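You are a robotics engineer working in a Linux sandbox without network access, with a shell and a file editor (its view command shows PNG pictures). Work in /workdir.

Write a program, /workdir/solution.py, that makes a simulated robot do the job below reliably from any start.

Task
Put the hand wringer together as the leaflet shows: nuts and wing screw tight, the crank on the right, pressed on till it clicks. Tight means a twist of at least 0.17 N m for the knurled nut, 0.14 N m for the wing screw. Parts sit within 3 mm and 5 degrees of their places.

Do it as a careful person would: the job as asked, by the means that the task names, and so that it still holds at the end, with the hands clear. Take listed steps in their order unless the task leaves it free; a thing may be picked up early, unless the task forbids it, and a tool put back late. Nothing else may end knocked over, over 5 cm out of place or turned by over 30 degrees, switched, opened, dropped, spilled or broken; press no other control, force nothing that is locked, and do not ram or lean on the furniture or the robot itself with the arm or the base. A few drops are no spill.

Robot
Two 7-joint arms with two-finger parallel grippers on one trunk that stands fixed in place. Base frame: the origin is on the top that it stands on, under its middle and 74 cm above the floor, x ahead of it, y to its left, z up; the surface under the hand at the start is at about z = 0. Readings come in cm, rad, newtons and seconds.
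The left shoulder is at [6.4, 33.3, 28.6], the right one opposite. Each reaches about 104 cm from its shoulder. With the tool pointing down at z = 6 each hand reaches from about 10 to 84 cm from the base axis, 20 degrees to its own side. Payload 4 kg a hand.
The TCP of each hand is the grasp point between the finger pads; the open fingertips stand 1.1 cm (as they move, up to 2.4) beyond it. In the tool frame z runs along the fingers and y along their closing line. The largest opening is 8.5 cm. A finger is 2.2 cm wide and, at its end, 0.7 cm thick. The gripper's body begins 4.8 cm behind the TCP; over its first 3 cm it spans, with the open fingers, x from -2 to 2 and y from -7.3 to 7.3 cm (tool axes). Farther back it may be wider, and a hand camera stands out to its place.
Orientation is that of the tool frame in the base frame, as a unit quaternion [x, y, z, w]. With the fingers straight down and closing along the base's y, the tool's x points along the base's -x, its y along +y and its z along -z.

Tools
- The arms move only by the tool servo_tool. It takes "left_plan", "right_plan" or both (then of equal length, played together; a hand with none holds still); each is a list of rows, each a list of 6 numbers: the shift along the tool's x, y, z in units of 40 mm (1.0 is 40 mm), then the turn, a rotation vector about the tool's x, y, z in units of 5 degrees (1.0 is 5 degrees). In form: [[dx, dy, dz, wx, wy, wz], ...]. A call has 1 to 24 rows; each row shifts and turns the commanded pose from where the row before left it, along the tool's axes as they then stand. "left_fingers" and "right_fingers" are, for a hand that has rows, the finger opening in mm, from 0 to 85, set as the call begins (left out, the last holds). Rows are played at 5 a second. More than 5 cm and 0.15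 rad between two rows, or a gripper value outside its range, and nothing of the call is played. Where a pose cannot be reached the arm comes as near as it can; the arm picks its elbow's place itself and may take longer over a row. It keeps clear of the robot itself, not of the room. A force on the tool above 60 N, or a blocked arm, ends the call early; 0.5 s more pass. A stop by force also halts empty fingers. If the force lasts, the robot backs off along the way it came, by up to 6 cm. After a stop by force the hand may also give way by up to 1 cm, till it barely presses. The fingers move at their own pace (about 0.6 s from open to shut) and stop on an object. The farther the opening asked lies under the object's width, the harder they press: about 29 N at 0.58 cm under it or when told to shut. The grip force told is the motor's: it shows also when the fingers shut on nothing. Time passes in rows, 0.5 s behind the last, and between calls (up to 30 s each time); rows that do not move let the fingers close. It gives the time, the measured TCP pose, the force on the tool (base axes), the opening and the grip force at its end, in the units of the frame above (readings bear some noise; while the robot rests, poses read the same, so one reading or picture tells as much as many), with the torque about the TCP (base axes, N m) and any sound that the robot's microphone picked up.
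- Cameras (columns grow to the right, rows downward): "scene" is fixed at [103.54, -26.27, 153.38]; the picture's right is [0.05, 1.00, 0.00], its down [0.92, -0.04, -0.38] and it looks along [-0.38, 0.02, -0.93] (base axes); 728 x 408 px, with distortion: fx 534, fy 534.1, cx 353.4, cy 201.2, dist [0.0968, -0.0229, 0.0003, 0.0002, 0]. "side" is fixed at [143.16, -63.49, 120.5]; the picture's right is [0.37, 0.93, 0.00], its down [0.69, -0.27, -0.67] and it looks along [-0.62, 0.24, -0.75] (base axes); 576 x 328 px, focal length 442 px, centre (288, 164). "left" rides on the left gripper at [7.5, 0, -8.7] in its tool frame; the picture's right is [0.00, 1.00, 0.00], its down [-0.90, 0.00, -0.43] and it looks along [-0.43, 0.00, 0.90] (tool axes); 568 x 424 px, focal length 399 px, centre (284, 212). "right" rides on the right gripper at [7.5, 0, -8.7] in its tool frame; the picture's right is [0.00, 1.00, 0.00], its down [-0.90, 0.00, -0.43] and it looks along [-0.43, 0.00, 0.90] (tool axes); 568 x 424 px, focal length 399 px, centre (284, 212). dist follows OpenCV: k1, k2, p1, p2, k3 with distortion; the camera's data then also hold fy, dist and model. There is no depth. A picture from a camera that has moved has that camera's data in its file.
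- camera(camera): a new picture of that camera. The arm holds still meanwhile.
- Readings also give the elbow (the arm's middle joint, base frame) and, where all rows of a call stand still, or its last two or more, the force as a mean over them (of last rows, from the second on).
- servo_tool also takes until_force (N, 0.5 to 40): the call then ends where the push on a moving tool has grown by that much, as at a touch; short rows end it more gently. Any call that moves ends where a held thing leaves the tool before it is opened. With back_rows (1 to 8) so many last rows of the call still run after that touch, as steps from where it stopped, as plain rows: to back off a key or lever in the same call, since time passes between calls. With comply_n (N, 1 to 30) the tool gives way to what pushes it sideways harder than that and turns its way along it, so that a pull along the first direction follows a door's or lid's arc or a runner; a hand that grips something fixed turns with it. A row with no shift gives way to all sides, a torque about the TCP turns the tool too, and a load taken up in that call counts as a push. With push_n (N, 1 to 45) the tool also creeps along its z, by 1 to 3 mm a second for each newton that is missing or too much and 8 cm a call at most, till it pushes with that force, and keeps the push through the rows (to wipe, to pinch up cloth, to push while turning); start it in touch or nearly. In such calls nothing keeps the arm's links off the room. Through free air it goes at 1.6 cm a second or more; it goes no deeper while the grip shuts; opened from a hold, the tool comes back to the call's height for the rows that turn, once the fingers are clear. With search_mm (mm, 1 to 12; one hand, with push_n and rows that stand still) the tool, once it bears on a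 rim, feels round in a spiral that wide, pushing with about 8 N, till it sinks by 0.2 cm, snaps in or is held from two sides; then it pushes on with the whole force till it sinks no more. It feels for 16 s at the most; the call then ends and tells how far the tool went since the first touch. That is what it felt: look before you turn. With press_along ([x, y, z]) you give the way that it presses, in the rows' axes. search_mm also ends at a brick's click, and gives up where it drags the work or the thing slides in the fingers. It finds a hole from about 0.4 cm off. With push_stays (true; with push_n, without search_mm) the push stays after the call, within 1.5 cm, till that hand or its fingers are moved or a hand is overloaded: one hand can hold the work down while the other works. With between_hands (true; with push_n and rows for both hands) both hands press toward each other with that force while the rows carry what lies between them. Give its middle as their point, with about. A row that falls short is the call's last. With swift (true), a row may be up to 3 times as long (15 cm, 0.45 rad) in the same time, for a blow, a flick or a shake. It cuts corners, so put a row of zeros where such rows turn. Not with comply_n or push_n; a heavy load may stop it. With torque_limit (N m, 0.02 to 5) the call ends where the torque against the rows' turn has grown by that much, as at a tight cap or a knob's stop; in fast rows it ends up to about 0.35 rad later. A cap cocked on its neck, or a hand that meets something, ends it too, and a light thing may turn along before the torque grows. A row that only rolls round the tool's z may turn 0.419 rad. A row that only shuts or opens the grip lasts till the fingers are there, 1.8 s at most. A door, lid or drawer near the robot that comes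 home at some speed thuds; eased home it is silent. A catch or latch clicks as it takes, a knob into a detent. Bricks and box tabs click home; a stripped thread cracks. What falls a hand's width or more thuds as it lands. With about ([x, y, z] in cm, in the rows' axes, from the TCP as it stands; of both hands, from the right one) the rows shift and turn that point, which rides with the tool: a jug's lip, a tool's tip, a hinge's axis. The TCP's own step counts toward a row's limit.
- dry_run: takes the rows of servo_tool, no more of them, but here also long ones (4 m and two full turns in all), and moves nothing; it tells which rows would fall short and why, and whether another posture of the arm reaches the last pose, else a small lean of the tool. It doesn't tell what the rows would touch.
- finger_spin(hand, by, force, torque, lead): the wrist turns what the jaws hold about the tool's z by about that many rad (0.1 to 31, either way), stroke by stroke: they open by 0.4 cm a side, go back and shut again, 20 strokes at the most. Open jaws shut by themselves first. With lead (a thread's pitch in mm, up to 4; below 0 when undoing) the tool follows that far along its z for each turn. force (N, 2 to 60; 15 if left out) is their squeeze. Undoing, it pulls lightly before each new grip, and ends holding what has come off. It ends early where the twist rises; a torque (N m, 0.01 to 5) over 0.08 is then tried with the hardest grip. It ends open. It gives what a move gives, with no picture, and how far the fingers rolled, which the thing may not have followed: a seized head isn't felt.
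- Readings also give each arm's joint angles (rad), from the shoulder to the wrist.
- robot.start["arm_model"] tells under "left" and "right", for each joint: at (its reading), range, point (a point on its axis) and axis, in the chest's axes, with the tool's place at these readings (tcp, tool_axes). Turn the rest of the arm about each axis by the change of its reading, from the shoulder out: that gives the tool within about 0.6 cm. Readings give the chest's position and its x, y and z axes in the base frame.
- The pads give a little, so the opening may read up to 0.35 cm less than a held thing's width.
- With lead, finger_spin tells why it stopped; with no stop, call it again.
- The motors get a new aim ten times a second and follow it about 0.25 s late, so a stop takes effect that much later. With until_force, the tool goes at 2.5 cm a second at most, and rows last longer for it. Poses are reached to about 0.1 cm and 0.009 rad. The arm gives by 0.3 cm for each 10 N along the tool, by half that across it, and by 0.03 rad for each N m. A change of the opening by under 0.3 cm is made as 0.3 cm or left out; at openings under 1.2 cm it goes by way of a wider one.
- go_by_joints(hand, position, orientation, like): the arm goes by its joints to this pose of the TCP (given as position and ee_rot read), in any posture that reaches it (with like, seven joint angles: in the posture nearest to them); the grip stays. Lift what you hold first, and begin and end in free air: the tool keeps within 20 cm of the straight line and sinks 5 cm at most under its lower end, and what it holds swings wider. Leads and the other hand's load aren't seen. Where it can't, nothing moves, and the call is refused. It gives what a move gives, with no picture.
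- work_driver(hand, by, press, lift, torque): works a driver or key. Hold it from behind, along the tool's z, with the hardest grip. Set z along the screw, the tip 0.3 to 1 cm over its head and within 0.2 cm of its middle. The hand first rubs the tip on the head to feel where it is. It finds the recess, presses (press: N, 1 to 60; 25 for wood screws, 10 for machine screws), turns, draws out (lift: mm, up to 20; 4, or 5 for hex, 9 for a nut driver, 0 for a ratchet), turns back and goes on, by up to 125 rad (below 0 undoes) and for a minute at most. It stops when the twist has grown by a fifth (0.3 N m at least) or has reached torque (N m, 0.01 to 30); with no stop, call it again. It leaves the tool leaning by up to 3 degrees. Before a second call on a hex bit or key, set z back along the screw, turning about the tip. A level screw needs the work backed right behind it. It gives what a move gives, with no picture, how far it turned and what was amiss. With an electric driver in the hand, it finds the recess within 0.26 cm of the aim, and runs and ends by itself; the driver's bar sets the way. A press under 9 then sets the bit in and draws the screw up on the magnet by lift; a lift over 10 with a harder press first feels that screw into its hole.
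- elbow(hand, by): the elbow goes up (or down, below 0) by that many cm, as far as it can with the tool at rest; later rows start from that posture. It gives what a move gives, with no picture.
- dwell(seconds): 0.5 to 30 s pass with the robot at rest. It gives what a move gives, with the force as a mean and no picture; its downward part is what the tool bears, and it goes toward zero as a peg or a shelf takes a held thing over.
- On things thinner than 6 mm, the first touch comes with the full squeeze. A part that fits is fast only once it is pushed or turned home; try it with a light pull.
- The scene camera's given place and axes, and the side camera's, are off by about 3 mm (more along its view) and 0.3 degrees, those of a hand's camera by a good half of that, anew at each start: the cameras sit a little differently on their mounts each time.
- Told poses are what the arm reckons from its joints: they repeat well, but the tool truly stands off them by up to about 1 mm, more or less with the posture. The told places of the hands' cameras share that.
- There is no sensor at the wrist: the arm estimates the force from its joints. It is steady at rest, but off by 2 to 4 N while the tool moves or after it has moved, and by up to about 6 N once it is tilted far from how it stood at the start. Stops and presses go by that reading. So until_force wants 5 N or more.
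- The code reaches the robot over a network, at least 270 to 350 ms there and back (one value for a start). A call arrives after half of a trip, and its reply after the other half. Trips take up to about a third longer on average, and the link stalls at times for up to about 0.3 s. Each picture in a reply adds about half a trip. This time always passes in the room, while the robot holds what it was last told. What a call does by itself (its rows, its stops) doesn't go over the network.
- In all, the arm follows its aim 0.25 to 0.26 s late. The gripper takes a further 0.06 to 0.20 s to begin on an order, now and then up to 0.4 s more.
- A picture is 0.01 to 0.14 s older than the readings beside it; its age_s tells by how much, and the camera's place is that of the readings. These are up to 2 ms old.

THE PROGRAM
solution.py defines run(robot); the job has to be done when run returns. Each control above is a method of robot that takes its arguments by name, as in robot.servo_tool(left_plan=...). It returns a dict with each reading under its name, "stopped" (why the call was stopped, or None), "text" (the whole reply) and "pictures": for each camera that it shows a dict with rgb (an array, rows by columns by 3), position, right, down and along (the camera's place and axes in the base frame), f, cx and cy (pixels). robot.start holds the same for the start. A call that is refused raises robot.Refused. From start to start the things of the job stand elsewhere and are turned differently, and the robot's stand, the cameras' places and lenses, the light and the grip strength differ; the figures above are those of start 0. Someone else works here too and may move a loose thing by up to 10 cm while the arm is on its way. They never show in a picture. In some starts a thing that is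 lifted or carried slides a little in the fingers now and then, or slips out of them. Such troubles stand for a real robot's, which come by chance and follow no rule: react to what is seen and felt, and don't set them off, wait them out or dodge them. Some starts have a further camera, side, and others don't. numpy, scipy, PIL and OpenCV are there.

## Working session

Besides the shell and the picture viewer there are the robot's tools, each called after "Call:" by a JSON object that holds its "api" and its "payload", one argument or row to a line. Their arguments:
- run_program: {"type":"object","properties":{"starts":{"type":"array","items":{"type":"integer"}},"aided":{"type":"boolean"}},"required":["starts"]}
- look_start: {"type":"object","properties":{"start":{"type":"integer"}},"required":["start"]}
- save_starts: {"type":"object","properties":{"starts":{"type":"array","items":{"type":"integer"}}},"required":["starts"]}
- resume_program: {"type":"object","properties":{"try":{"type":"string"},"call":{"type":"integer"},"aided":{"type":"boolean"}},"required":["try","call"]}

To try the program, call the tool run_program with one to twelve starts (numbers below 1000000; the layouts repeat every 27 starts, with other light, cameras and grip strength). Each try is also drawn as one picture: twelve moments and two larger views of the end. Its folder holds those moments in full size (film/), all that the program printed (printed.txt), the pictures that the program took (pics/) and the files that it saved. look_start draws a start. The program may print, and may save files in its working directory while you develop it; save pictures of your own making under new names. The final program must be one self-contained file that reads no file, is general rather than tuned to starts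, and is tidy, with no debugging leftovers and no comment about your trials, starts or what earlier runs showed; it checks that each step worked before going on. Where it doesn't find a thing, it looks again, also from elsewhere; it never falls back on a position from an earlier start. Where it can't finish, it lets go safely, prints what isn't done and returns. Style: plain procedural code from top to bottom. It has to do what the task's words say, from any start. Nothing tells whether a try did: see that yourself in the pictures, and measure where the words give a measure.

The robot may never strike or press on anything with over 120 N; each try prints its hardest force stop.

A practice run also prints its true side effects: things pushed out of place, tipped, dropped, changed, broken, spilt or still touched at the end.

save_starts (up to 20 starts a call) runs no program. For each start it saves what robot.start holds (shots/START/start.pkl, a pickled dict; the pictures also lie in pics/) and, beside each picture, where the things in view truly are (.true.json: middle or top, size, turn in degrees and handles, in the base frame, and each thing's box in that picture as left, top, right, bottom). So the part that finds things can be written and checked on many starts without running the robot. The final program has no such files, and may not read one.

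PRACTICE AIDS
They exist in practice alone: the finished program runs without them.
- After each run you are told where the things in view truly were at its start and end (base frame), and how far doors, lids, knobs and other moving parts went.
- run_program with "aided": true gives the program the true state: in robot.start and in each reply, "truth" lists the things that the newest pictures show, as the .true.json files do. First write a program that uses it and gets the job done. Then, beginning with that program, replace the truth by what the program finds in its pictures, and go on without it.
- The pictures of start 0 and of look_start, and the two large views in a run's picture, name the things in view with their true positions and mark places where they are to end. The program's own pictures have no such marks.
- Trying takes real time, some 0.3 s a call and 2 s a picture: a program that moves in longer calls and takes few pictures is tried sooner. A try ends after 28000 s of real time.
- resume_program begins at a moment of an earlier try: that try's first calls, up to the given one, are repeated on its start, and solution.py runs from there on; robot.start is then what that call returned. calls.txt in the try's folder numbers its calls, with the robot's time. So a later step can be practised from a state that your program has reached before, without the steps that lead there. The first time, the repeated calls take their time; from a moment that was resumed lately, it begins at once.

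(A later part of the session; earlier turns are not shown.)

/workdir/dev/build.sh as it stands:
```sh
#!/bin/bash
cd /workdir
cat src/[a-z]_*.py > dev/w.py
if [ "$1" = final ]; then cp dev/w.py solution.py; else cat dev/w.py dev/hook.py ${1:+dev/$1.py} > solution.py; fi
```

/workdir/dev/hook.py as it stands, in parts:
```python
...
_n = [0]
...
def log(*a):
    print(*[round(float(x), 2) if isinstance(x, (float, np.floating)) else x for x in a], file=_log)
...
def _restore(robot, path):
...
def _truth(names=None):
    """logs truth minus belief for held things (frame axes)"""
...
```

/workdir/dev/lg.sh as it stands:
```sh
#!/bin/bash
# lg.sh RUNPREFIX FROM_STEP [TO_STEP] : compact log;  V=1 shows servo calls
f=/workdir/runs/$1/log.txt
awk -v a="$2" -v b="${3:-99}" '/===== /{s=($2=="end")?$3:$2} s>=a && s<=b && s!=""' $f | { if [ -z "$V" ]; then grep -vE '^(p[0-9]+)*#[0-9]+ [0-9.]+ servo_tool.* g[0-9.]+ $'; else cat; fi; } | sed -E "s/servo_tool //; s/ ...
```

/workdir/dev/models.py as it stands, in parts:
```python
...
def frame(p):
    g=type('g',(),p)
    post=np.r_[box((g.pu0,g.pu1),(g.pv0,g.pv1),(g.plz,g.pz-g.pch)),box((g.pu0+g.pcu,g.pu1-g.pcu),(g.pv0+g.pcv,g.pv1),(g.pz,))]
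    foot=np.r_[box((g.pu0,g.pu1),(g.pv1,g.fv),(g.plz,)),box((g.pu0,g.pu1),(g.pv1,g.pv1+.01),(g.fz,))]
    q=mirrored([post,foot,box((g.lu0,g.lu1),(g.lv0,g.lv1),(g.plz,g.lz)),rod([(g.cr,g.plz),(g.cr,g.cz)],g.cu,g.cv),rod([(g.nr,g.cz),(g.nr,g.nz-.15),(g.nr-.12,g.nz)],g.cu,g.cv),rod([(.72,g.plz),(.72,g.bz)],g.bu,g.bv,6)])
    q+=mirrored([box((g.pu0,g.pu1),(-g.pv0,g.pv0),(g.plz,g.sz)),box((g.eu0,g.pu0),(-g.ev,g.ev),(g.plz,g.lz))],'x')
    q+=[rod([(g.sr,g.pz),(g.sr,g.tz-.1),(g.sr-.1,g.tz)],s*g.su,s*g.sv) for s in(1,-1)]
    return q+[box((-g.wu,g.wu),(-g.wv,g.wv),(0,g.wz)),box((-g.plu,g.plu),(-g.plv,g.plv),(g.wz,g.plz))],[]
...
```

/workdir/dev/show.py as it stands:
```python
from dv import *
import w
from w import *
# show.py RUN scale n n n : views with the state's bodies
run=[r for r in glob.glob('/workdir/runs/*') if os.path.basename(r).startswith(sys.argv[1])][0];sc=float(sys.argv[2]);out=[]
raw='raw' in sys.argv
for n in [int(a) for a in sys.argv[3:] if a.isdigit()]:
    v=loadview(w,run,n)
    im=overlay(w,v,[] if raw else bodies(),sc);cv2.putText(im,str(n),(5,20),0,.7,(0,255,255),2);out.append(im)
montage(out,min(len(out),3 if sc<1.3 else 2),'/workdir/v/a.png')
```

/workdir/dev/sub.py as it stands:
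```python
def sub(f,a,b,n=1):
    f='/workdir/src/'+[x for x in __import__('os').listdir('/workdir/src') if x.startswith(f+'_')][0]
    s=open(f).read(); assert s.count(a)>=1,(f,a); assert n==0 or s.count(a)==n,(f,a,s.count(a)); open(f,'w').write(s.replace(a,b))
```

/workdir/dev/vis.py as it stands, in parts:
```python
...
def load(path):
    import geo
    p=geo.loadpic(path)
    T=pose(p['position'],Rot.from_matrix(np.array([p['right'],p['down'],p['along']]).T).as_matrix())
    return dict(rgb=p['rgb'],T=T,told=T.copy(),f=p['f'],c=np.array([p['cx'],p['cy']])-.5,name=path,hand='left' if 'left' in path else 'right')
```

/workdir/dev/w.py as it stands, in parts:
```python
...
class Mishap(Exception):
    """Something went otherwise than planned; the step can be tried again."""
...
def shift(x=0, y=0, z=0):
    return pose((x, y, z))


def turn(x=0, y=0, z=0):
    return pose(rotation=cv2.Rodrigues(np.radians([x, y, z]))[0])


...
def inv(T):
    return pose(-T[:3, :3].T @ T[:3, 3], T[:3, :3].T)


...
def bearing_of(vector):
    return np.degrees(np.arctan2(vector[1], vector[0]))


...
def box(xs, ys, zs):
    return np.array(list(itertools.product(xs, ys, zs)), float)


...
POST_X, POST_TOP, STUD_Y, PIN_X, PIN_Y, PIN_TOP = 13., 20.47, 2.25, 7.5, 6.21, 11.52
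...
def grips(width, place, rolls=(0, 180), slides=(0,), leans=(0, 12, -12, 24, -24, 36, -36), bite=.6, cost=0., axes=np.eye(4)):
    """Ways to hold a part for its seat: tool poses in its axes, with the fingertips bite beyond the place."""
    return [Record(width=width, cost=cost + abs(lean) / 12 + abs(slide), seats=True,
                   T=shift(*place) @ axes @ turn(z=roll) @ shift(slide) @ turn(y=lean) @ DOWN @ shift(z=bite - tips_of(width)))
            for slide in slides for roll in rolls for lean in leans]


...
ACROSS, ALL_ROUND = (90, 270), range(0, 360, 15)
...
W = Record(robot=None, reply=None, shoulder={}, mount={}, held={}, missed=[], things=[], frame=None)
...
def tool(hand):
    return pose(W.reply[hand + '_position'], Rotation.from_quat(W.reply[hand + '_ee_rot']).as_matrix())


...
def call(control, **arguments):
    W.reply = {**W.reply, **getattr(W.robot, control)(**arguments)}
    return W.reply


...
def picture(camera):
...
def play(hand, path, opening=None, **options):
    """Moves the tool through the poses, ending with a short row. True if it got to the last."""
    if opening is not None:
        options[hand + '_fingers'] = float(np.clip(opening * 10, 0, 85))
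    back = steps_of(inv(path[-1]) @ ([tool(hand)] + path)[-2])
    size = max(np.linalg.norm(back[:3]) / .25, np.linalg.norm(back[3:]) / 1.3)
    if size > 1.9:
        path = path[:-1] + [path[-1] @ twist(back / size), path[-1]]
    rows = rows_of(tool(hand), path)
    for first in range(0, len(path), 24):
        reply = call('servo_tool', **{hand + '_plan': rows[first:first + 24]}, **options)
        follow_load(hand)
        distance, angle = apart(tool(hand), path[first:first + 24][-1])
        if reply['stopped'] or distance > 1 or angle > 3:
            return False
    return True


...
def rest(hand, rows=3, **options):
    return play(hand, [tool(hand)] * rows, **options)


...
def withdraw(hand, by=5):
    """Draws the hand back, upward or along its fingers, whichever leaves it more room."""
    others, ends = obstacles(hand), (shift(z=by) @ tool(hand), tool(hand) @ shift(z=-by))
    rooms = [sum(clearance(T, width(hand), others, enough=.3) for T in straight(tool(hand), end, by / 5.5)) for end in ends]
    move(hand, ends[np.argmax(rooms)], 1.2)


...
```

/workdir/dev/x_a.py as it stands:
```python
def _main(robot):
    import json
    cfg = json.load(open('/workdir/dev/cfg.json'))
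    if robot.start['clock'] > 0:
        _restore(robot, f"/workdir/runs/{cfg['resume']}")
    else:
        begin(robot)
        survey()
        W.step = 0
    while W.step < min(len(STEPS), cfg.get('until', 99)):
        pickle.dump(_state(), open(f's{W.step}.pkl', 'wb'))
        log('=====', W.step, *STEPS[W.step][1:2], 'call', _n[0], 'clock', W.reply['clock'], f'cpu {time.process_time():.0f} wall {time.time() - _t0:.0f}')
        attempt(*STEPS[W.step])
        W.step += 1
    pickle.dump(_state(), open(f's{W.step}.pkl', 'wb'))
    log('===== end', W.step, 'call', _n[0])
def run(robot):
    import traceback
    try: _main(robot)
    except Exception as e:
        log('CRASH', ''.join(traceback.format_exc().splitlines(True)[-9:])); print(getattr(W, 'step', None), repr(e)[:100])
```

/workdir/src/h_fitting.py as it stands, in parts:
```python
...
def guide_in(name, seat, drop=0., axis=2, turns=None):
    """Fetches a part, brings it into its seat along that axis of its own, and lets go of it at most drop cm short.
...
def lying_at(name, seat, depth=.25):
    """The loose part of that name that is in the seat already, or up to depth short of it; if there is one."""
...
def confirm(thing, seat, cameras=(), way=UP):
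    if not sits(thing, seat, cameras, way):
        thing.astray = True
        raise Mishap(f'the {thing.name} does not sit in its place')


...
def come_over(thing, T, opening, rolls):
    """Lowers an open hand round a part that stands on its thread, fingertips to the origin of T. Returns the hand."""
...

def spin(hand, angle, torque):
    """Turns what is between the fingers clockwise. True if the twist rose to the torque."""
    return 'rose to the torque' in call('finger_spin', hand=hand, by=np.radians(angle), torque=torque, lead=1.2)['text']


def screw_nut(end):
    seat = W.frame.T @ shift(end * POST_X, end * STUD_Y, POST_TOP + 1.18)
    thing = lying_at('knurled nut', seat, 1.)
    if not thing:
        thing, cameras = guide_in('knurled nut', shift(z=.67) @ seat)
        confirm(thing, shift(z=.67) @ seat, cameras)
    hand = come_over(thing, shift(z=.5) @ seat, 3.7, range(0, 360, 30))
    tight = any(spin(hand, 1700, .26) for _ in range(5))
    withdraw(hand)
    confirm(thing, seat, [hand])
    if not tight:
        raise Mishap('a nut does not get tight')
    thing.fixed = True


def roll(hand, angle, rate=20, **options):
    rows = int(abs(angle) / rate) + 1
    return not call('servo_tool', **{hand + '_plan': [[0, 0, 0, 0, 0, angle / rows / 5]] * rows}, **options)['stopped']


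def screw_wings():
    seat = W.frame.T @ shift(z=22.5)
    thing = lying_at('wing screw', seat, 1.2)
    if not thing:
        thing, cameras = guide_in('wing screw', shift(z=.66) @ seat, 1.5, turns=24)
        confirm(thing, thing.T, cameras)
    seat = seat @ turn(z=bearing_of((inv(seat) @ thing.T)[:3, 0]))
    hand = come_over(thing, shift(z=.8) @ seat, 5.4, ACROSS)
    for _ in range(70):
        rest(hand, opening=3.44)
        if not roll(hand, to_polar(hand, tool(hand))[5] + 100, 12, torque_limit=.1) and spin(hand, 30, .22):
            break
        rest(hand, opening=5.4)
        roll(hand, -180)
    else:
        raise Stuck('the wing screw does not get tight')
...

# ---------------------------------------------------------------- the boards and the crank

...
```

```bash
cd /workdir; V=1 dev/lg.sh 020_start4 14 14 | grep -v "on frame" | cut -c1-330 | sed -n 14,62p | cut -c1-260
```

```text
#575 1483.0 {right: 12, right_fingers: 85.0} [-0.63 14.1 39.94] [-135.92 -11. -169.2 ] F[0.6, 0.2, -0.5] w8.52 g0.1 
 entry 2.8 hover 3.1 [left, right]
p576 TRUE wing screw [-0.15 -0.06 26.07] off [-0.1 -0.03 0.1 ] tilt 0 yaw -105.0
p577 TRUE wing screw [-0.15 -0.06 26.07] off [-0.1 -0.03 0.1 ] tilt 0 yaw -105.0
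 in hand 2 0.67 0.67 [0.05 0.01 -0.01]
 error [0.15 -0.2 0.04 -0.1 -0.31 -0.04] 0.27
#578 1486.1 {left: 3} [0.32 -0.49 29.49] [-179.51 24.01 -59.9 ] F[0.8, 0.4, -1.6] w1.8 g30.8 
#579 1487.1 {left: 1, until_force: 7} [0.45 -0.41 29.16] [-179.93 23.29 -59.97] F[1.0, -0.4, -1.9] w1.8 g30.8 
p580 TRUE wing screw [0.06 0.15 25.77] off [-0.06 -0.03 0.07] tilt 0 yaw -105.0
p581 TRUE wing screw [0.06 0.15 25.77] off [-0.06 -0.03 0.07] tilt 0 yaw -105.0
 in hand 2 0.66 0.66 [0.03 0.01 -0.01]
 error [0.03 0.09 0.02 -0.09 -0.3 -0.03] 0.11
#582 1491.9 {left: 10, until_force: 7} [0.4 -0.56 26.62] [179.83 23.77 -60.04] F[0.6, 0.9, -1.3] w1.8 g30.9 stopped in row 10 (left hand): FORCE
#583 1493.5 {left: 2, until_force: 7} [0.38 -0.55 26.63] [-179.41 23.46 -60.21] F[0.8, 0.8, -1.1] w1.8 g31.0 stopped in row 2 (left hand): FORCE
#584 1499.9 {left: 3, push_n: 8, press_along: [0.39814573198599984, 0.009389357471925824, 0.9172741226414253], search_mm: 4} [0.43 -0.61 26.47] [179.57 24.17 -60.61] F[1.4, -0.2, -1.5] w1.8 g30.6 the 
 stop 0.0 short 0.09 [0.07 -0.16 0.09]
#585 1501.5 {left: 3, left_fingers: 25.2} [0.43 -0.61 26.46] [179.57 24.17 -60.61] F[1.2, 0.4, -1.9] w2.56 g0.0 
#586 1503.5 {left: 6} [0.46 -0.67 31.44] [179.57 24.17 -60.61] F[0.8, -0.7, -2.8] w2.56 g0.0 
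 sits wing screw 0.67 0.73 short 0.33 [-0.01 0. 23.2 ] [0.04 -0.01 119.75]
 TRUE wing screw [0.05 0. 23.07] off [0.05 0. 0.16] tilt 0 yaw -106.0
#590 1509.8 {left: 20} [41.54 -44.71 38.01] [179.89 -0.2 -140.08] F[0.8, -0.5, -0.9] w2.56 g0.0 
#592 1513.5 {right: 13, right_fingers: 54.0} [0.06 -0.07 31.48] [179.75 0.11 -150.1 ] F[-0.5, -0.4, -0.4] w5.4 g0.0 
#594 1515.5 {right: 3} [0.02 0.01 30.05] [179.87 0.13 -150.1 ] F[-0.2, 0.9, 1.1] w5.4 g0.1 
#595 1518.5 {right: 11, until_force: 7} [0.04 -0.1 25.59] [-179.78 0.06 -150.44] F[-0.6, -0.2, 0.8] w5.4 g0.1 
#596 1520.1 {right: 3, right_fingers: 34.4} [0.05 -0.03 25.57] [-179.73 -0.28 -150.55] F[-1.7, -2.7, 2.5] w4.39 g34.9 
#597 1522.3 {right: 7, torque_limit: 0.1} [0.05 -0. 25.54] [-179.83 -0.08 128.15] F[-3.5, -4.1, 3.5] w4.39 g34.2 
#598 1524.5 {right: 3, right_fingers: 54.0} [0.06 -0. 25.54] [-179.67 -0.07 127.99] F[-1.0, 0.2, 2.5] w5.44 g0.1 
#599 1527.9 {right: 10} [0.07 -0.08 25.53] [179.44 -0.19 -51.52] F[0.8, 0.9, 1.1] w5.44 g0.0 
#600 1529.7 {right: 3, right_fingers: 34.4} [0.11 -0.06 25.57] [179.68 -0.09 -51.68] F[-0.6, 1.4, 1.8] w4.39 g34.3 
#601 1534.3 {right: 15, torque_limit: 0.1} [0.03 0.05 25.49] [179.92 -0.01 127.67] F[-0.8, -2.3, 0.9] w4.39 g33.0 
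#602 1535.9 {right: 3, right_fingers: 54.0} [0.03 -0.11 25.6 ] [-179.52 0.1 128.15] F[-0.3, -0.8, 0.0] w5.44 g0.1 
#603 1539.2 {right: 10} [0.06 -0.07 25.54] [179.78 -0.49 -51.68] F[-0.4, 1.8, 1.4] w5.44 g0.0 
#604 1540.8 {right: 3, right_fingers: 34.4} [0.12 -0.04 25.64] [179.94 -0.48 -51.93] F[-1.5, 1.9, 2.6] w4.39 g33.5 
#605 1545.3 {right: 15, torque_limit: 0.1} [0.02 0.01 25.58] [-179.91 -0.16 128.31] F[-3.1, -1.5, 1.1] w4.39 g33.5 
#606 1547.1 {right: 3, right_fingers: 54.0} [0.05 -0.11 25.58] [-179.93 0.32 128.32] F[-1.2, 1.0, 0.1] w5.44 g0.1 
#607 1550.5 {right: 10} [0.12 -0.11 25.55] [179.7 -0.58 -51.52] F[-1.7, 1.4, 1.4] w5.44 g0.0 
#608 1552.0 {right: 3, right_fingers: 34.4} [0.07 -0.01 25.58] [179.94 -0.48 -51.68] F[-3.3, -0.6, 2.6] w4.39 g33.6 
#609 1553.8 {right: 16, torque_limit: 0.1} [0.07 -0.01 25.57] [179.9 -0.41 -87.39] F[-3.2, -0.4, 0.2] w4.39 g33.0 stopped in row 5 (right hand): the torque grew by the amount asked; the commanded pose
#610 1559.2 finger_spin {hand: right, by: np.float64(0.5235987755982988), torque: 0.22, lead: 1.2} [0.07 -0.01 25.55] [179.89 -0.53 -117.09] F[0.3, 1.5, 0.3] w6.43 g0.1 fingers rolled: 0.524 | strokes
#611 1560.7 {right: 3, right_fingers: 54.0} [0.07 -0.01 25.55] [179.89 -0.53 -117.09] F[0.3, 1.5, 0.2] w5.44 g0.1 
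#612 1564.0 {right: 10} [0.08 -0.02 25.58] [179.64 0.49 63.02] F[-1.5, -0.1, -0.1] w5.44 g0.1 
#613 1565.8 {right: 3, right_fingers: 34.4} [0.07 0.01 25.58] [179.64 0.49 62.91] F[-1.0, -0.7, 0.6] w4.39 g33.2 
#614 1568.2 {right: 6, torque_limit: 0.1} [0.07 -0. 25.61] [179.89 0.31 124.16] F[4.5, -3.6, 3.5] w4.39 g41.7 right hand out of reach, approached as far as the arm can: row 6 (row 6: joint 6, 7 at its
#615 1570.2 {right: 3, right_fingers: 54.0} [0.07 -0. 25.6 ] [179.73 0.3 124.41] F[-0.9, -0.6, 0.8] w5.44 g0.1 
#616 1571.2 {right: 10} [0.07 -0. 25.6 ] [179.73 0.3 124.25] F[-0.9, -0.6, 0.9] w5.44 g0.0 right hand out of reach, approached as far as the arm can: row 1 (row 1: joint 6, 7 at its end (1 is at the s
#617 1573.0 {right: 3, right_fingers: 34.4} [0.07 -0. 25.62] [179.73 0.3 124.41] F[-1.0, -0.7, 1.5] w4.39 g33.7 
#618 1574.0 {right: 1, torque_limit: 0.1} [0.07 -0. 25.62] [179.73 0.3 124.41] F[-0.9, -0.7, 1.4] w4.39 g33.7 right hand out of reach, approached as far as the arm can: row 1 (row 1: joint 6, 7 at its
#619 1575.6 {right: 3, right_fingers: 54.0} [0.07 -0. 25.62] [179.73 0.3 124.41] F[-1.1, -0.6, 0.9] w5.44 g0.1 
#620 1576.6 {right: 10} [0.07 -0. 25.62] [179.73 0.3 124.41] F[-1.1, -0.7, 0.9] w5.44 g0.0 right hand out of reach, approached as far as the arm can: row 1 (row 1: joint 6, 7 at its end (1 is at the s
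```

```bash
cd /workdir; grep "#584\|#609\|#610\|#614\|#616" runs/020_start4/log.txt | sed -E 's/.* g[0-9.]+ //' | cut -c1-700; grep -h "finger_spin" runs/018_start4/log.txt | sed -E 's/.*lead.: 1.2\}//' | cut -c1-330
```

```text
the left tool went since the first touch: [-0.02, 0.08, -0.12] | stopped in row 3 (left hand): it sank and bears again, or is held from two sides; the commanded pose is now the measured one
stopped in row 5 (right hand): the torque grew by the amount asked; the commanded pose is now the measured one
fingers rolled: 0.524 | strokes: 1
right hand out of reach, approached as far as the arm can: row 6 (row 6: joint 6, 7 at its end (1 is at the shoulder); short by 0.1 cm and 0.07 rad)
right hand out of reach, approached as far as the arm can: row 1 (row 1: joint 6, 7 at its end (1 is at the shoulder); short by 0.1 cm and 0.314 rad)
 [-12.96  -2.24  24.27] [179.02  -0.68   0.41] F[-0.9, 0.9, 0.3] w3.72 g0.1 fingers rolled: 16.232 | strokes: 6
 [-13.03  -2.24  24.12] [179.1   -0.28   0.15] F[-0.6, 0.3, 1.4] w3.67 g0.1 fingers rolled: 12.566 | strokes: 5
 [-12.94  -2.25  24.1 ] [180.     1.07  89.99] F[-0.7, 0.8, -0.3] w5.59 g0.1 fingers rolled: 8.762 | strokes: 5 | stopped: the twist at the wrist rose to the torque asked for
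 [13.07  2.19 24.33] [179.72   0.35 100.14] F[-1.2, 0.2, 2.1] w3.76 g0.0 fingers rolled: 15.01 | strokes: 6
 [13.08  2.25 24.08] [-179.18    0.36   89.89] F[-1.0, 0.8, 1.4] w3.76 g0.0 fingers rolled: 15.882 | strokes: 6
 [13.09  2.27 24.06] [ 179.73   -0.53 -130.34] F[-0.3, 0.8, -0.4] w3.76 g0.0 fingers rolled: 6.528 | strokes: 5 | stopped: the twist at the wrist rose to the torque asked for
```

```bash
cd /workdir; grep -h -B1 "finger_spin" runs/016_start20/log.txt runs/018_start4/log.txt | sed -E "s/servo_tool //; s/'//g; s/ +/ /g; s/\[ /[/g; s/np.float64//; s/F\[[^]]*\]//" | cut -c1-250; grep -A3 "#59[67]" runs/020_start4/log.txt | head -0; python3 - <<'E'
import pickle
p=pickle.load(open('/workdir/runs/020_start4/v593.pkl','rb'));print(p['reply']['right_joint angles'],p['reply']['text'][-600:])
E
```

```text
 in hand [0.89 0.78] [0.01 0. 0.01 0. 4.79 -0. ]
#435 747.9 finger_spin {hand: right, by: 3.1, torque: 0.22, lead: 1.0} [-13.09 -2.46 25.16] [175.71 2.48 167.05]  w3.65 g0.1 stops so far: 1, the hardest at 65 N | fingers rolled: 3.107 | strokes: 2
--
 TRUE knurled nut [-12.91 -2.4 23.09] off [0.02 -0. -0.08] tilt 0 yaw -133.0
#437 780.9 finger_spin {hand: right, by: 6.3, torque: 0.22, lead: 1.0} [-12.99 -2.54 25.14] [174.97 2.56 166.1 ]  w3.78 g0.0 stops so far: 1, the hardest at 65 N | fingers rolled: 6.301 | strokes: 4
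--
 TRUE knurled nut [-12.91 -2.4 22.89] off [0.02 0. -0.28] tilt 0 yaw -134.0
#439 844.1 finger_spin {hand: right, by: 31, torque: 0.22, lead: 1.0} [-13.07 -2.55 25.13] [-177.95 -5.17 26.1 ]  w3.71 g0.0 stops so far: 1, the hardest at 65 N | fingers rolled: 15.01 | strokes: 6
--
 TRUE knurled nut [-12.91 -2.4 22.69] off [0.02 0. -0.48] tilt 0 yaw 86.0
#441 922.1 finger_spin {hand: right, by: 31, torque: 0.22, lead: 1.0} [-13.04 -2.54 25.11] [179.35 5.55 -138.61]  w3.71 g0.1 stops so far: 1, the hardest at 65 N | fingers rolled: 13.247 | strokes: 7 | stopped: the twist at the wrist rose to the torq
--
#514 1000.2 {right_plan: 10, until_force: 7} [-12.91 -2.38 24.59] [-179.92 0.27 -150.21]  w3.76 g0.1 
#515 1066.3 finger_spin {hand: right, by: (29.670597283903604), torque: 0.26, lead: 1.2} [-12.96 -2.24 24.27] [179.02 -0.68 0.41]  w3.72 g0.1 fingers rolled: 16.232 | strokes: 6
#516 1126.2 finger_spin {hand: right, by: (29.670597283903604), torque: 0.26, lead: 1.2} [-13.03 -2.24 24.12] [179.1 -0.28 0.15]  w3.67 g0.1 fingers rolled: 12.566 | strokes: 5
#517 1184.1 finger_spin {hand: right, by: (29.670597283903604), torque: 0.26, lead: 1.2} [-12.94 -2.25 24.1 ] [180. 1.07 89.99]  w5.59 g0.1 fingers rolled: 8.762 | strokes: 5 | stopped: the twist at the wrist rose to the torque asked for
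--
#554 1258.8 {right_plan: 10, until_force: 7} [13. 2.24 24.56] [179.8 0.41 -119.86]  w3.67 g0.0 
#555 1320.9 finger_spin {hand: right, by: (29.670597283903604), torque: 0.26, lead: 1.2} [13.07 2.19 24.33] [179.72 0.35 100.14]  w3.76 g0.0 fingers rolled: 15.01 | strokes: 6
#556 1392.3 finger_spin {hand: right, by: (29.670597283903604), torque: 0.26, lead: 1.2} [13.08 2.25 24.08] [-179.18 0.36 89.89]  w3.76 g0.0 fingers rolled: 15.882 | strokes: 6
#557 1441.5 finger_spin {hand: right, by: (29.670597283903604), torque: 0.26, lead: 1.2} [13.09 2.27 24.06] [179.73 -0.53 -130.34]  w3.76 g0.0 fingers rolled: 6.528 | strokes: 5 | stopped: the twist at the wrist rose to the torque asked for
[0.122, 0.08, 0.073, 1.749, -0.003, 1.318, -0.311] taken
```

```bash
cd /workdir/dev; python3 - <<'E'
from sub import sub
sub('b','box((-2.07, 2.07), (-.53, .53), (1.06, 2.25))','box((-2.17, 2.17), (-.53, .53), (1.06, 2.25))')
sub('b','grips(4.14, (0, 0, 1.7)','grips(4.4, (0, 0, 1.7)')
E
cat > x_e.py <<'E'
def run(robot):
    _restore(robot, '/workdir/runs/020_start4/v593.pkl'); _n[0] = 595
    hand = 'right'
    for k in range(14):
        r = call('finger_spin', hand=hand, by=(2.0 if k == 0 else 6.283), torque=.22, lead=1.2)
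        log('   q7', r['right_joint angles'][6], r['right_moment'])
        v = picture(hand); _truth(['wing screw', 'pressure bar'])
        if r['stopped'] or 'rose' in r['text']: break
    withdraw(hand)
    v = picture(hand); _truth(['wing screw', 'pressure bar'])
E
cd ..; dev/build.sh x_e
```

```text
(no output)
```

Call:
{"api": "resume_program", "payload": {
  "try": "020_start4",
  "call": 595,
  "aided": true
}}

```text
start 4: the program ran to its end; ended at 1741 s after 16 calls; force stops 0; side effects: none; picture: runs/021_start4/film.png
truly, at the start (base frame, cm): drip pan middle [36.5, 5.5, 0.8], turned 138.0 degrees; bearing block middle [20.7, -24.8, 2.8], turned 124.0 degrees; bearing block middle [13.1, -27.1, 2.8], turned 122.0 degrees; long roller middle [67.3, -40.2, 2.2], turned -135.0 degrees; short roller middle [42.6, -15.4, 2.2], turned -135.0 degrees; pressure block middle [23.9, -17.7, 1.5], turned 116.0 degrees; pressure block middle [15.7, -12.3, 1.5], turned 129.0 degrees; coil spring middle [19.0, -20.3, 1.1], turned 166.0 degrees; coil spring middle [12.0, -16.6, 1.1], turned 149.0 degrees; pressure bar middle [55.6, -17.8, 0.8], turned 141.0 degrees; thrust pad middle [31.9, -11.6, 0.5], turned 115.0 degrees; top bar middle [78.8, -40.1, 1.0], turned 133.0 degrees; feed board middle [65.2, -47.7, 0.6], turned 134.0 degrees; feed board middle [44.3, -57.6, 0.6], turned 139.0 degrees; knurled nut middle [5.2, -24.4, 0.8], turned 150.0 degrees; knurled nut middle [20.2, 6.2, 0.8], turned 105.0 degrees
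truly, at the end (base frame, cm): drip pan middle [39.6, -31.0, 6.3], turned -45.0 degrees; bearing block middle [30.4, -21.9, 10.7], turned 135.0 degrees; bearing block middle [48.8, -40.3, 10.7], turned 135.0 degrees; long roller middle [38.8, -30.3, 9.7], turned -135.0 degrees; short roller middle [39.6, -31.1, 13.3], turned -135.0 degrees; pressure block middle [30.4, -21.9, 15.2], turned 135.0 degrees; pressure block middle [48.8, -40.3, 15.2], turned 135.0 degrees; pressure bar middle [39.6, -31.1, 18.5], turned 135.0 degrees; thrust pad middle [39.7, -31.0, 19.2], turned 129.0 degrees; top bar middle [39.6, -31.1, 21.5], turned 135.0 degrees; feed board middle [65.2, -47.7, 0.6], turned 134.0 degrees; feed board middle [44.3, -57.6, 0.6], turned 139.0 degrees; knurled nut middle [28.8, -23.5, 22.5], turned -85.0 degrees; knurled nut middle [50.4, -38.7, 22.5], turned 34.0 degrees; wing screw middle [39.6, -31.1, 22.4], turned -106.0 degrees; crank handle middle [24.0, -2.0, 1.0], turned -166.0 degrees
```

```bash
cd /workdir; sed -E "s/servo_tool //; s/'//g; s/ +/ /g; s/\[ /[/g; s/np.float64//" runs/021_start4/log.txt | cut -c1-250; python3 dev/show.py 021_start4 .8 raw $(ls runs/021_start4/v*.pkl | sed -E 's/.*v([0-9]+).pkl/\1/' | tail -6)
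```

```text
#596 1526.7 finger_spin {hand: right, by: 2.0, torque: 0.22, lead: 1.2} [0.06 0.01 25.53] [-179.83 0.25 95.02] F[-1.0, -0.3, 1.1] w6.43 g0.1 fingers rolled: 2.007 | strokes: 2
 q7 -2.28 [0.04, -0.19, 0.02]
p597 TRUE pressure bar [0.05 -0. 18.47] off [0.08 0.03 -0.15] tilt 1 yaw 135.0
 TRUE wing screw [0.05 0. 23.07] off [0.07 0. 0.12] tilt 0 yaw 139.0
#598 1560.0 finger_spin {hand: right, by: 6.283, torque: 0.22, lead: 1.2} [0.08 -0.03 25.42] [-179.16 0.07 95.02] F[-2.1, 0.3, 1.4] w6.43 g0.0 fingers rolled: 6.283 | strokes: 3
 q7 -2.3 [-0.17, -0.36, 0.0]
p599 TRUE pressure bar [0.05 -0. 18.47] off [0.08 0.03 -0.15] tilt 1 yaw 135.0
 TRUE wing screw [0.05 0. 22.97] off [0.07 0. 0.02] tilt 0 yaw 139.0
#600 1594.5 finger_spin {hand: right, by: 6.283, torque: 0.22, lead: 1.2} [0.1 -0.09 25.44] [-179.21 -0.04 95.12] F[-1.6, 0.8, 0.6] w6.43 g0.1 fingers rolled: 6.283 | strokes: 3
 q7 -2.3 [-0.11, -0.29, -0.05]
p601 TRUE pressure bar [0.05 -0. 18.47] off [0.08 0.03 -0.15] tilt 1 yaw 135.0
 TRUE wing screw [0.05 0. 22.77] off [0.07 0. -0.18] tilt 0 yaw 139.0
#602 1628.6 finger_spin {hand: right, by: 6.283, torque: 0.22, lead: 1.2} [0.05 -0.09 25.34] [-179.06 0.02 94.86] F[-1.0, 0.8, 1.8] w6.43 g0.1 fingers rolled: 6.283 | strokes: 3
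 q7 -2.31 [-0.14, -0.11, -0.01]
p603 TRUE pressure bar [0.05 -0. 18.47] off [0.08 0.03 -0.15] tilt 1 yaw 135.0
 TRUE wing screw [0.05 0. 22.67] off [0.07 0. -0.28] tilt 0 yaw 139.0
#604 1662.7 finger_spin {hand: right, by: 6.283, torque: 0.22, lead: 1.2} [0.06 -0.02 25.3 ] [-179.21 -0.04 94.76] F[-0.1, 1.8, 0.8] w6.43 g0.0 fingers rolled: 6.283 | strokes: 3
 q7 -2.31 [-0.33, -0.05, -0.04]
p605 TRUE pressure bar [0.05 -0. 18.47] off [0.08 0.03 -0.15] tilt 1 yaw 135.0
 TRUE wing screw [0.05 0. 22.57] off [0.07 0. -0.38] tilt 0 yaw 139.0
#606 1695.7 finger_spin {hand: right, by: 6.283, torque: 0.22, lead: 1.2} [0.01 0.01 25.19] [179.89 -0.63 94.5 ] F[-1.2, 0.5, 2.0] w6.48 g0.0 fingers rolled: 6.283 | strokes: 3
 q7 -2.3 [-0.04, -0.23, -0.01]
p607 TRUE pressure bar [0.05 -0. 18.47] off [0.08 0.03 -0.15] tilt 1 yaw 135.0
 TRUE wing screw [0.05 0. 22.47] off [0.07 0. -0.48] tilt 0 yaw 139.0
#608 1737.9 finger_spin {hand: right, by: 6.283, torque: 0.22, lead: 1.2} [0.06 -0.04 24.9 ] [179.69 1.42 -75.71] F[-0.4, 0.1, 1.0] w1.8 g41.7 fingers rolled: 4.067 | strokes: 3 | stopped: the grip shut on nothing
 q7 0.92 [-0.05, -0.1, 0.07]
p609 TRUE pressure bar [0.05 -0. 18.47] off [0.08 0.03 -0.15] tilt 1 yaw 135.0
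 TRUE wing screw [0.05 0. 22.37] off [0.06 0. -0.58] tilt 0 yaw -106.0
#610 1740.3 {right_plan: 6} [0.15 0.04 29.72] [179.58 1.22 -75.71] F[-1.6, -0.5, -0.6] w0.0 g21.7 stopped in row 6 (right hand): the held thing left the tool; the commanded pose is now the measured one
p611 TRUE pressure bar [0.05 -0. 18.47] off [0.08 0.03 -0.15] tilt 1 yaw 135.0
 TRUE wing screw [0.05 0. 22.37] off [0.06 0. -0.58] tilt 0 yaw -106.0
```

View /workdir/v/a.png

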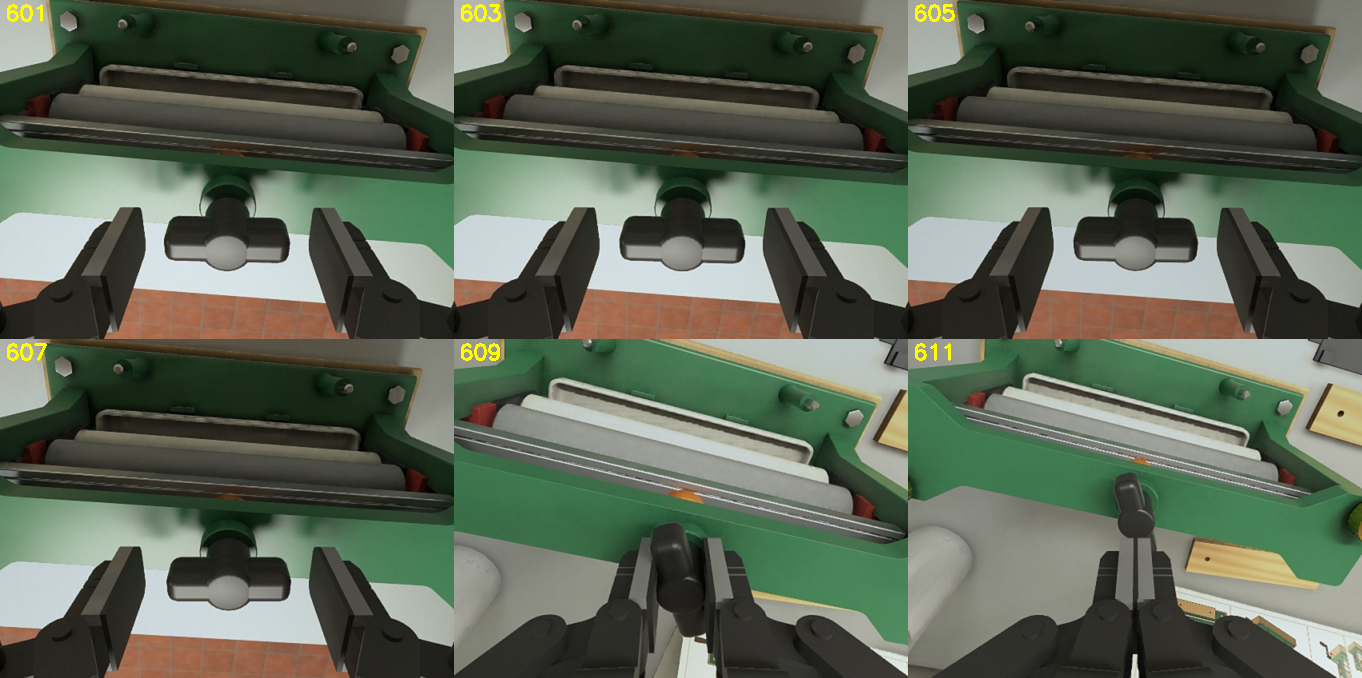

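```bash
cd /workdir/dev; python3 - <<'E'
from sub import sub
s=open('/workdir/src/h_fitting.py').read()
a=s.index('def spin(hand');b=s.index('# ---------------------------------------------------------------- the boards')
s=s[:a]+'''def spin(hand, angle, torque):
    """Turns what is between the fingers clockwise. True if the twist rose to the torque."""
    reply = call('finger_spin', hand=hand, by=float(np.radians(angle)), torque=torque, lead=1.2)
    if 'on nothing' in reply['text']:
        rest(hand, opening=6)
        raise Mishap('the fingers have lost what they were turning')
    return 'rose to the torque' in reply['text']


def screw_nut(end):
    seat = W.frame.T @ shift(end * POST_X, end * STUD_Y, POST_TOP + 1.18)
    thing = lying_at('knurled nut', seat, 1.)
    if not thing:
        thing, cameras = guide_in('knurled nut', shift(z=.67) @ seat)
        confirm(thing, shift(z=.67) @ seat, cameras)
    hand = come_over(thing, shift(z=.5) @ seat, 3.7, range(0, 360, 30))
    tight = any(spin(hand, 1700, .26) for _ in range(5))
    withdraw(hand)
    confirm(thing, seat, [hand])
    if not tight:
        raise Mishap('a nut does not get tight')
    thing.fixed = True


def screw_wings():
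    """The last turn comes in short strokes, so that the jaws stay square to the wings."""
    seat = W.frame.T @ shift(z=POST_TOP + 2.03)
    thing = lying_at('wing screw', seat, 1.2)
    if not thing:
        thing, cameras = guide_in('wing screw', shift(z=.7) @ seat, 1.5, turns=24)
        confirm(thing, thing.T, cameras)
    hand = come_over(thing, thing.T @ shift(z=.4), 5.6, ACROSS)
    _tighten(thing, hand, seat)


def _tighten(thing, hand, seat):
    thing.astray = True
    tight = any(spin(hand, 1700, .08) and any(spin(hand, 25, .22) for _ in range(4)) for _ in range(8))
    thing.T, thing.astray = seat @ turn(z=bearing_of((inv(seat) @ tool(hand))[:3, 1])), False
    withdraw(hand)
    confirm(thing, thing.T, [hand])
    if not tight:
        raise Mishap('the wing screw does not get tight')
    thing.fixed = True


'''+s[b:]
open('/workdir/src/h_fitting.py','w').write(s)
E
cat x_a.py > x_e.py; cat >> x_e.py <<'E'
_r0 = _restore
def _restore(robot, path):
    _r0(robot, '/workdir/runs/021_start4/v607.pkl')
    _tighten(next(t for t in W.things if t.name == 'wing screw'), 'right', W.frame.T @ shift(z=22.5))
    W.step = 15
E
cd ..; dev/build.sh x_e
```

```text
(no output)
```

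Call:
{"api": "resume_program", "payload": {
  "try": "021_start4",
  "call": 607,
  "aided": true
}}

```text
start 4: the program ran to its end; ended at 1952 s after 106 calls; force stops 0; side effects: none; picture: runs/022_start4/film.png
truly, at the start (base frame, cm): drip pan middle [36.5, 5.5, 0.8], turned 138.0 degrees; bearing block middle [20.7, -24.8, 2.8], turned 124.0 degrees; bearing block middle [13.1, -27.1, 2.8], turned 122.0 degrees; long roller middle [67.3, -40.2, 2.2], turned -135.0 degrees; short roller middle [42.6, -15.4, 2.2], turned -135.0 degrees; pressure block middle [23.9, -17.7, 1.5], turned 116.0 degrees; pressure block middle [15.7, -12.3, 1.5], turned 129.0 degrees; coil spring middle [19.0, -20.3, 1.1], turned 166.0 degrees; coil spring middle [12.0, -16.6, 1.1], turned 149.0 degrees; pressure bar middle [55.6, -17.8, 0.8], turned 141.0 degrees; thrust pad middle [31.9, -11.6, 0.5], turned 115.0 degrees; top bar middle [78.8, -40.1, 1.0], turned 133.0 degrees; feed board middle [65.2, -47.7, 0.6], turned 134.0 degrees; feed board middle [44.3, -57.6, 0.6], turned 139.0 degrees; knurled nut middle [5.2, -24.4, 0.8], turned 150.0 degrees; knurled nut middle [20.2, 6.2, 0.8], turned 105.0 degrees
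truly, at the end (base frame, cm): drip pan middle [39.6, -31.0, 6.3], turned -45.0 degrees; bearing block middle [30.4, -21.9, 10.7], turned 135.0 degrees; bearing block middle [48.8, -40.3, 10.7], turned 135.0 degrees; long roller middle [39.1, -30.5, 9.7], turned -135.0 degrees; short roller middle [39.8, -31.3, 13.3], turned -135.0 degrees; pressure block middle [48.8, -40.3, 15.2], turned 135.0 degrees; pressure bar middle [39.7, -31.1, 18.5], turned 135.0 degrees; top bar middle [39.6, -31.1, 21.5], turned 135.0 degrees; feed board middle [44.0, -26.7, 10.8], turned 135.0 degrees; feed board middle [35.2, -35.5, 10.8], turned 135.0 degrees; knurled nut middle [28.8, -23.5, 22.5], turned -85.0 degrees; knurled nut middle [50.4, -38.7, 22.5], turned 34.0 degrees; wing screw middle [39.6, -31.1, 22.4], turned -96.0 degrees; crank handle middle [26.9, -17.7, 6.3], turned -135.0 degrees
17 Stuck('the crank does not click')
```

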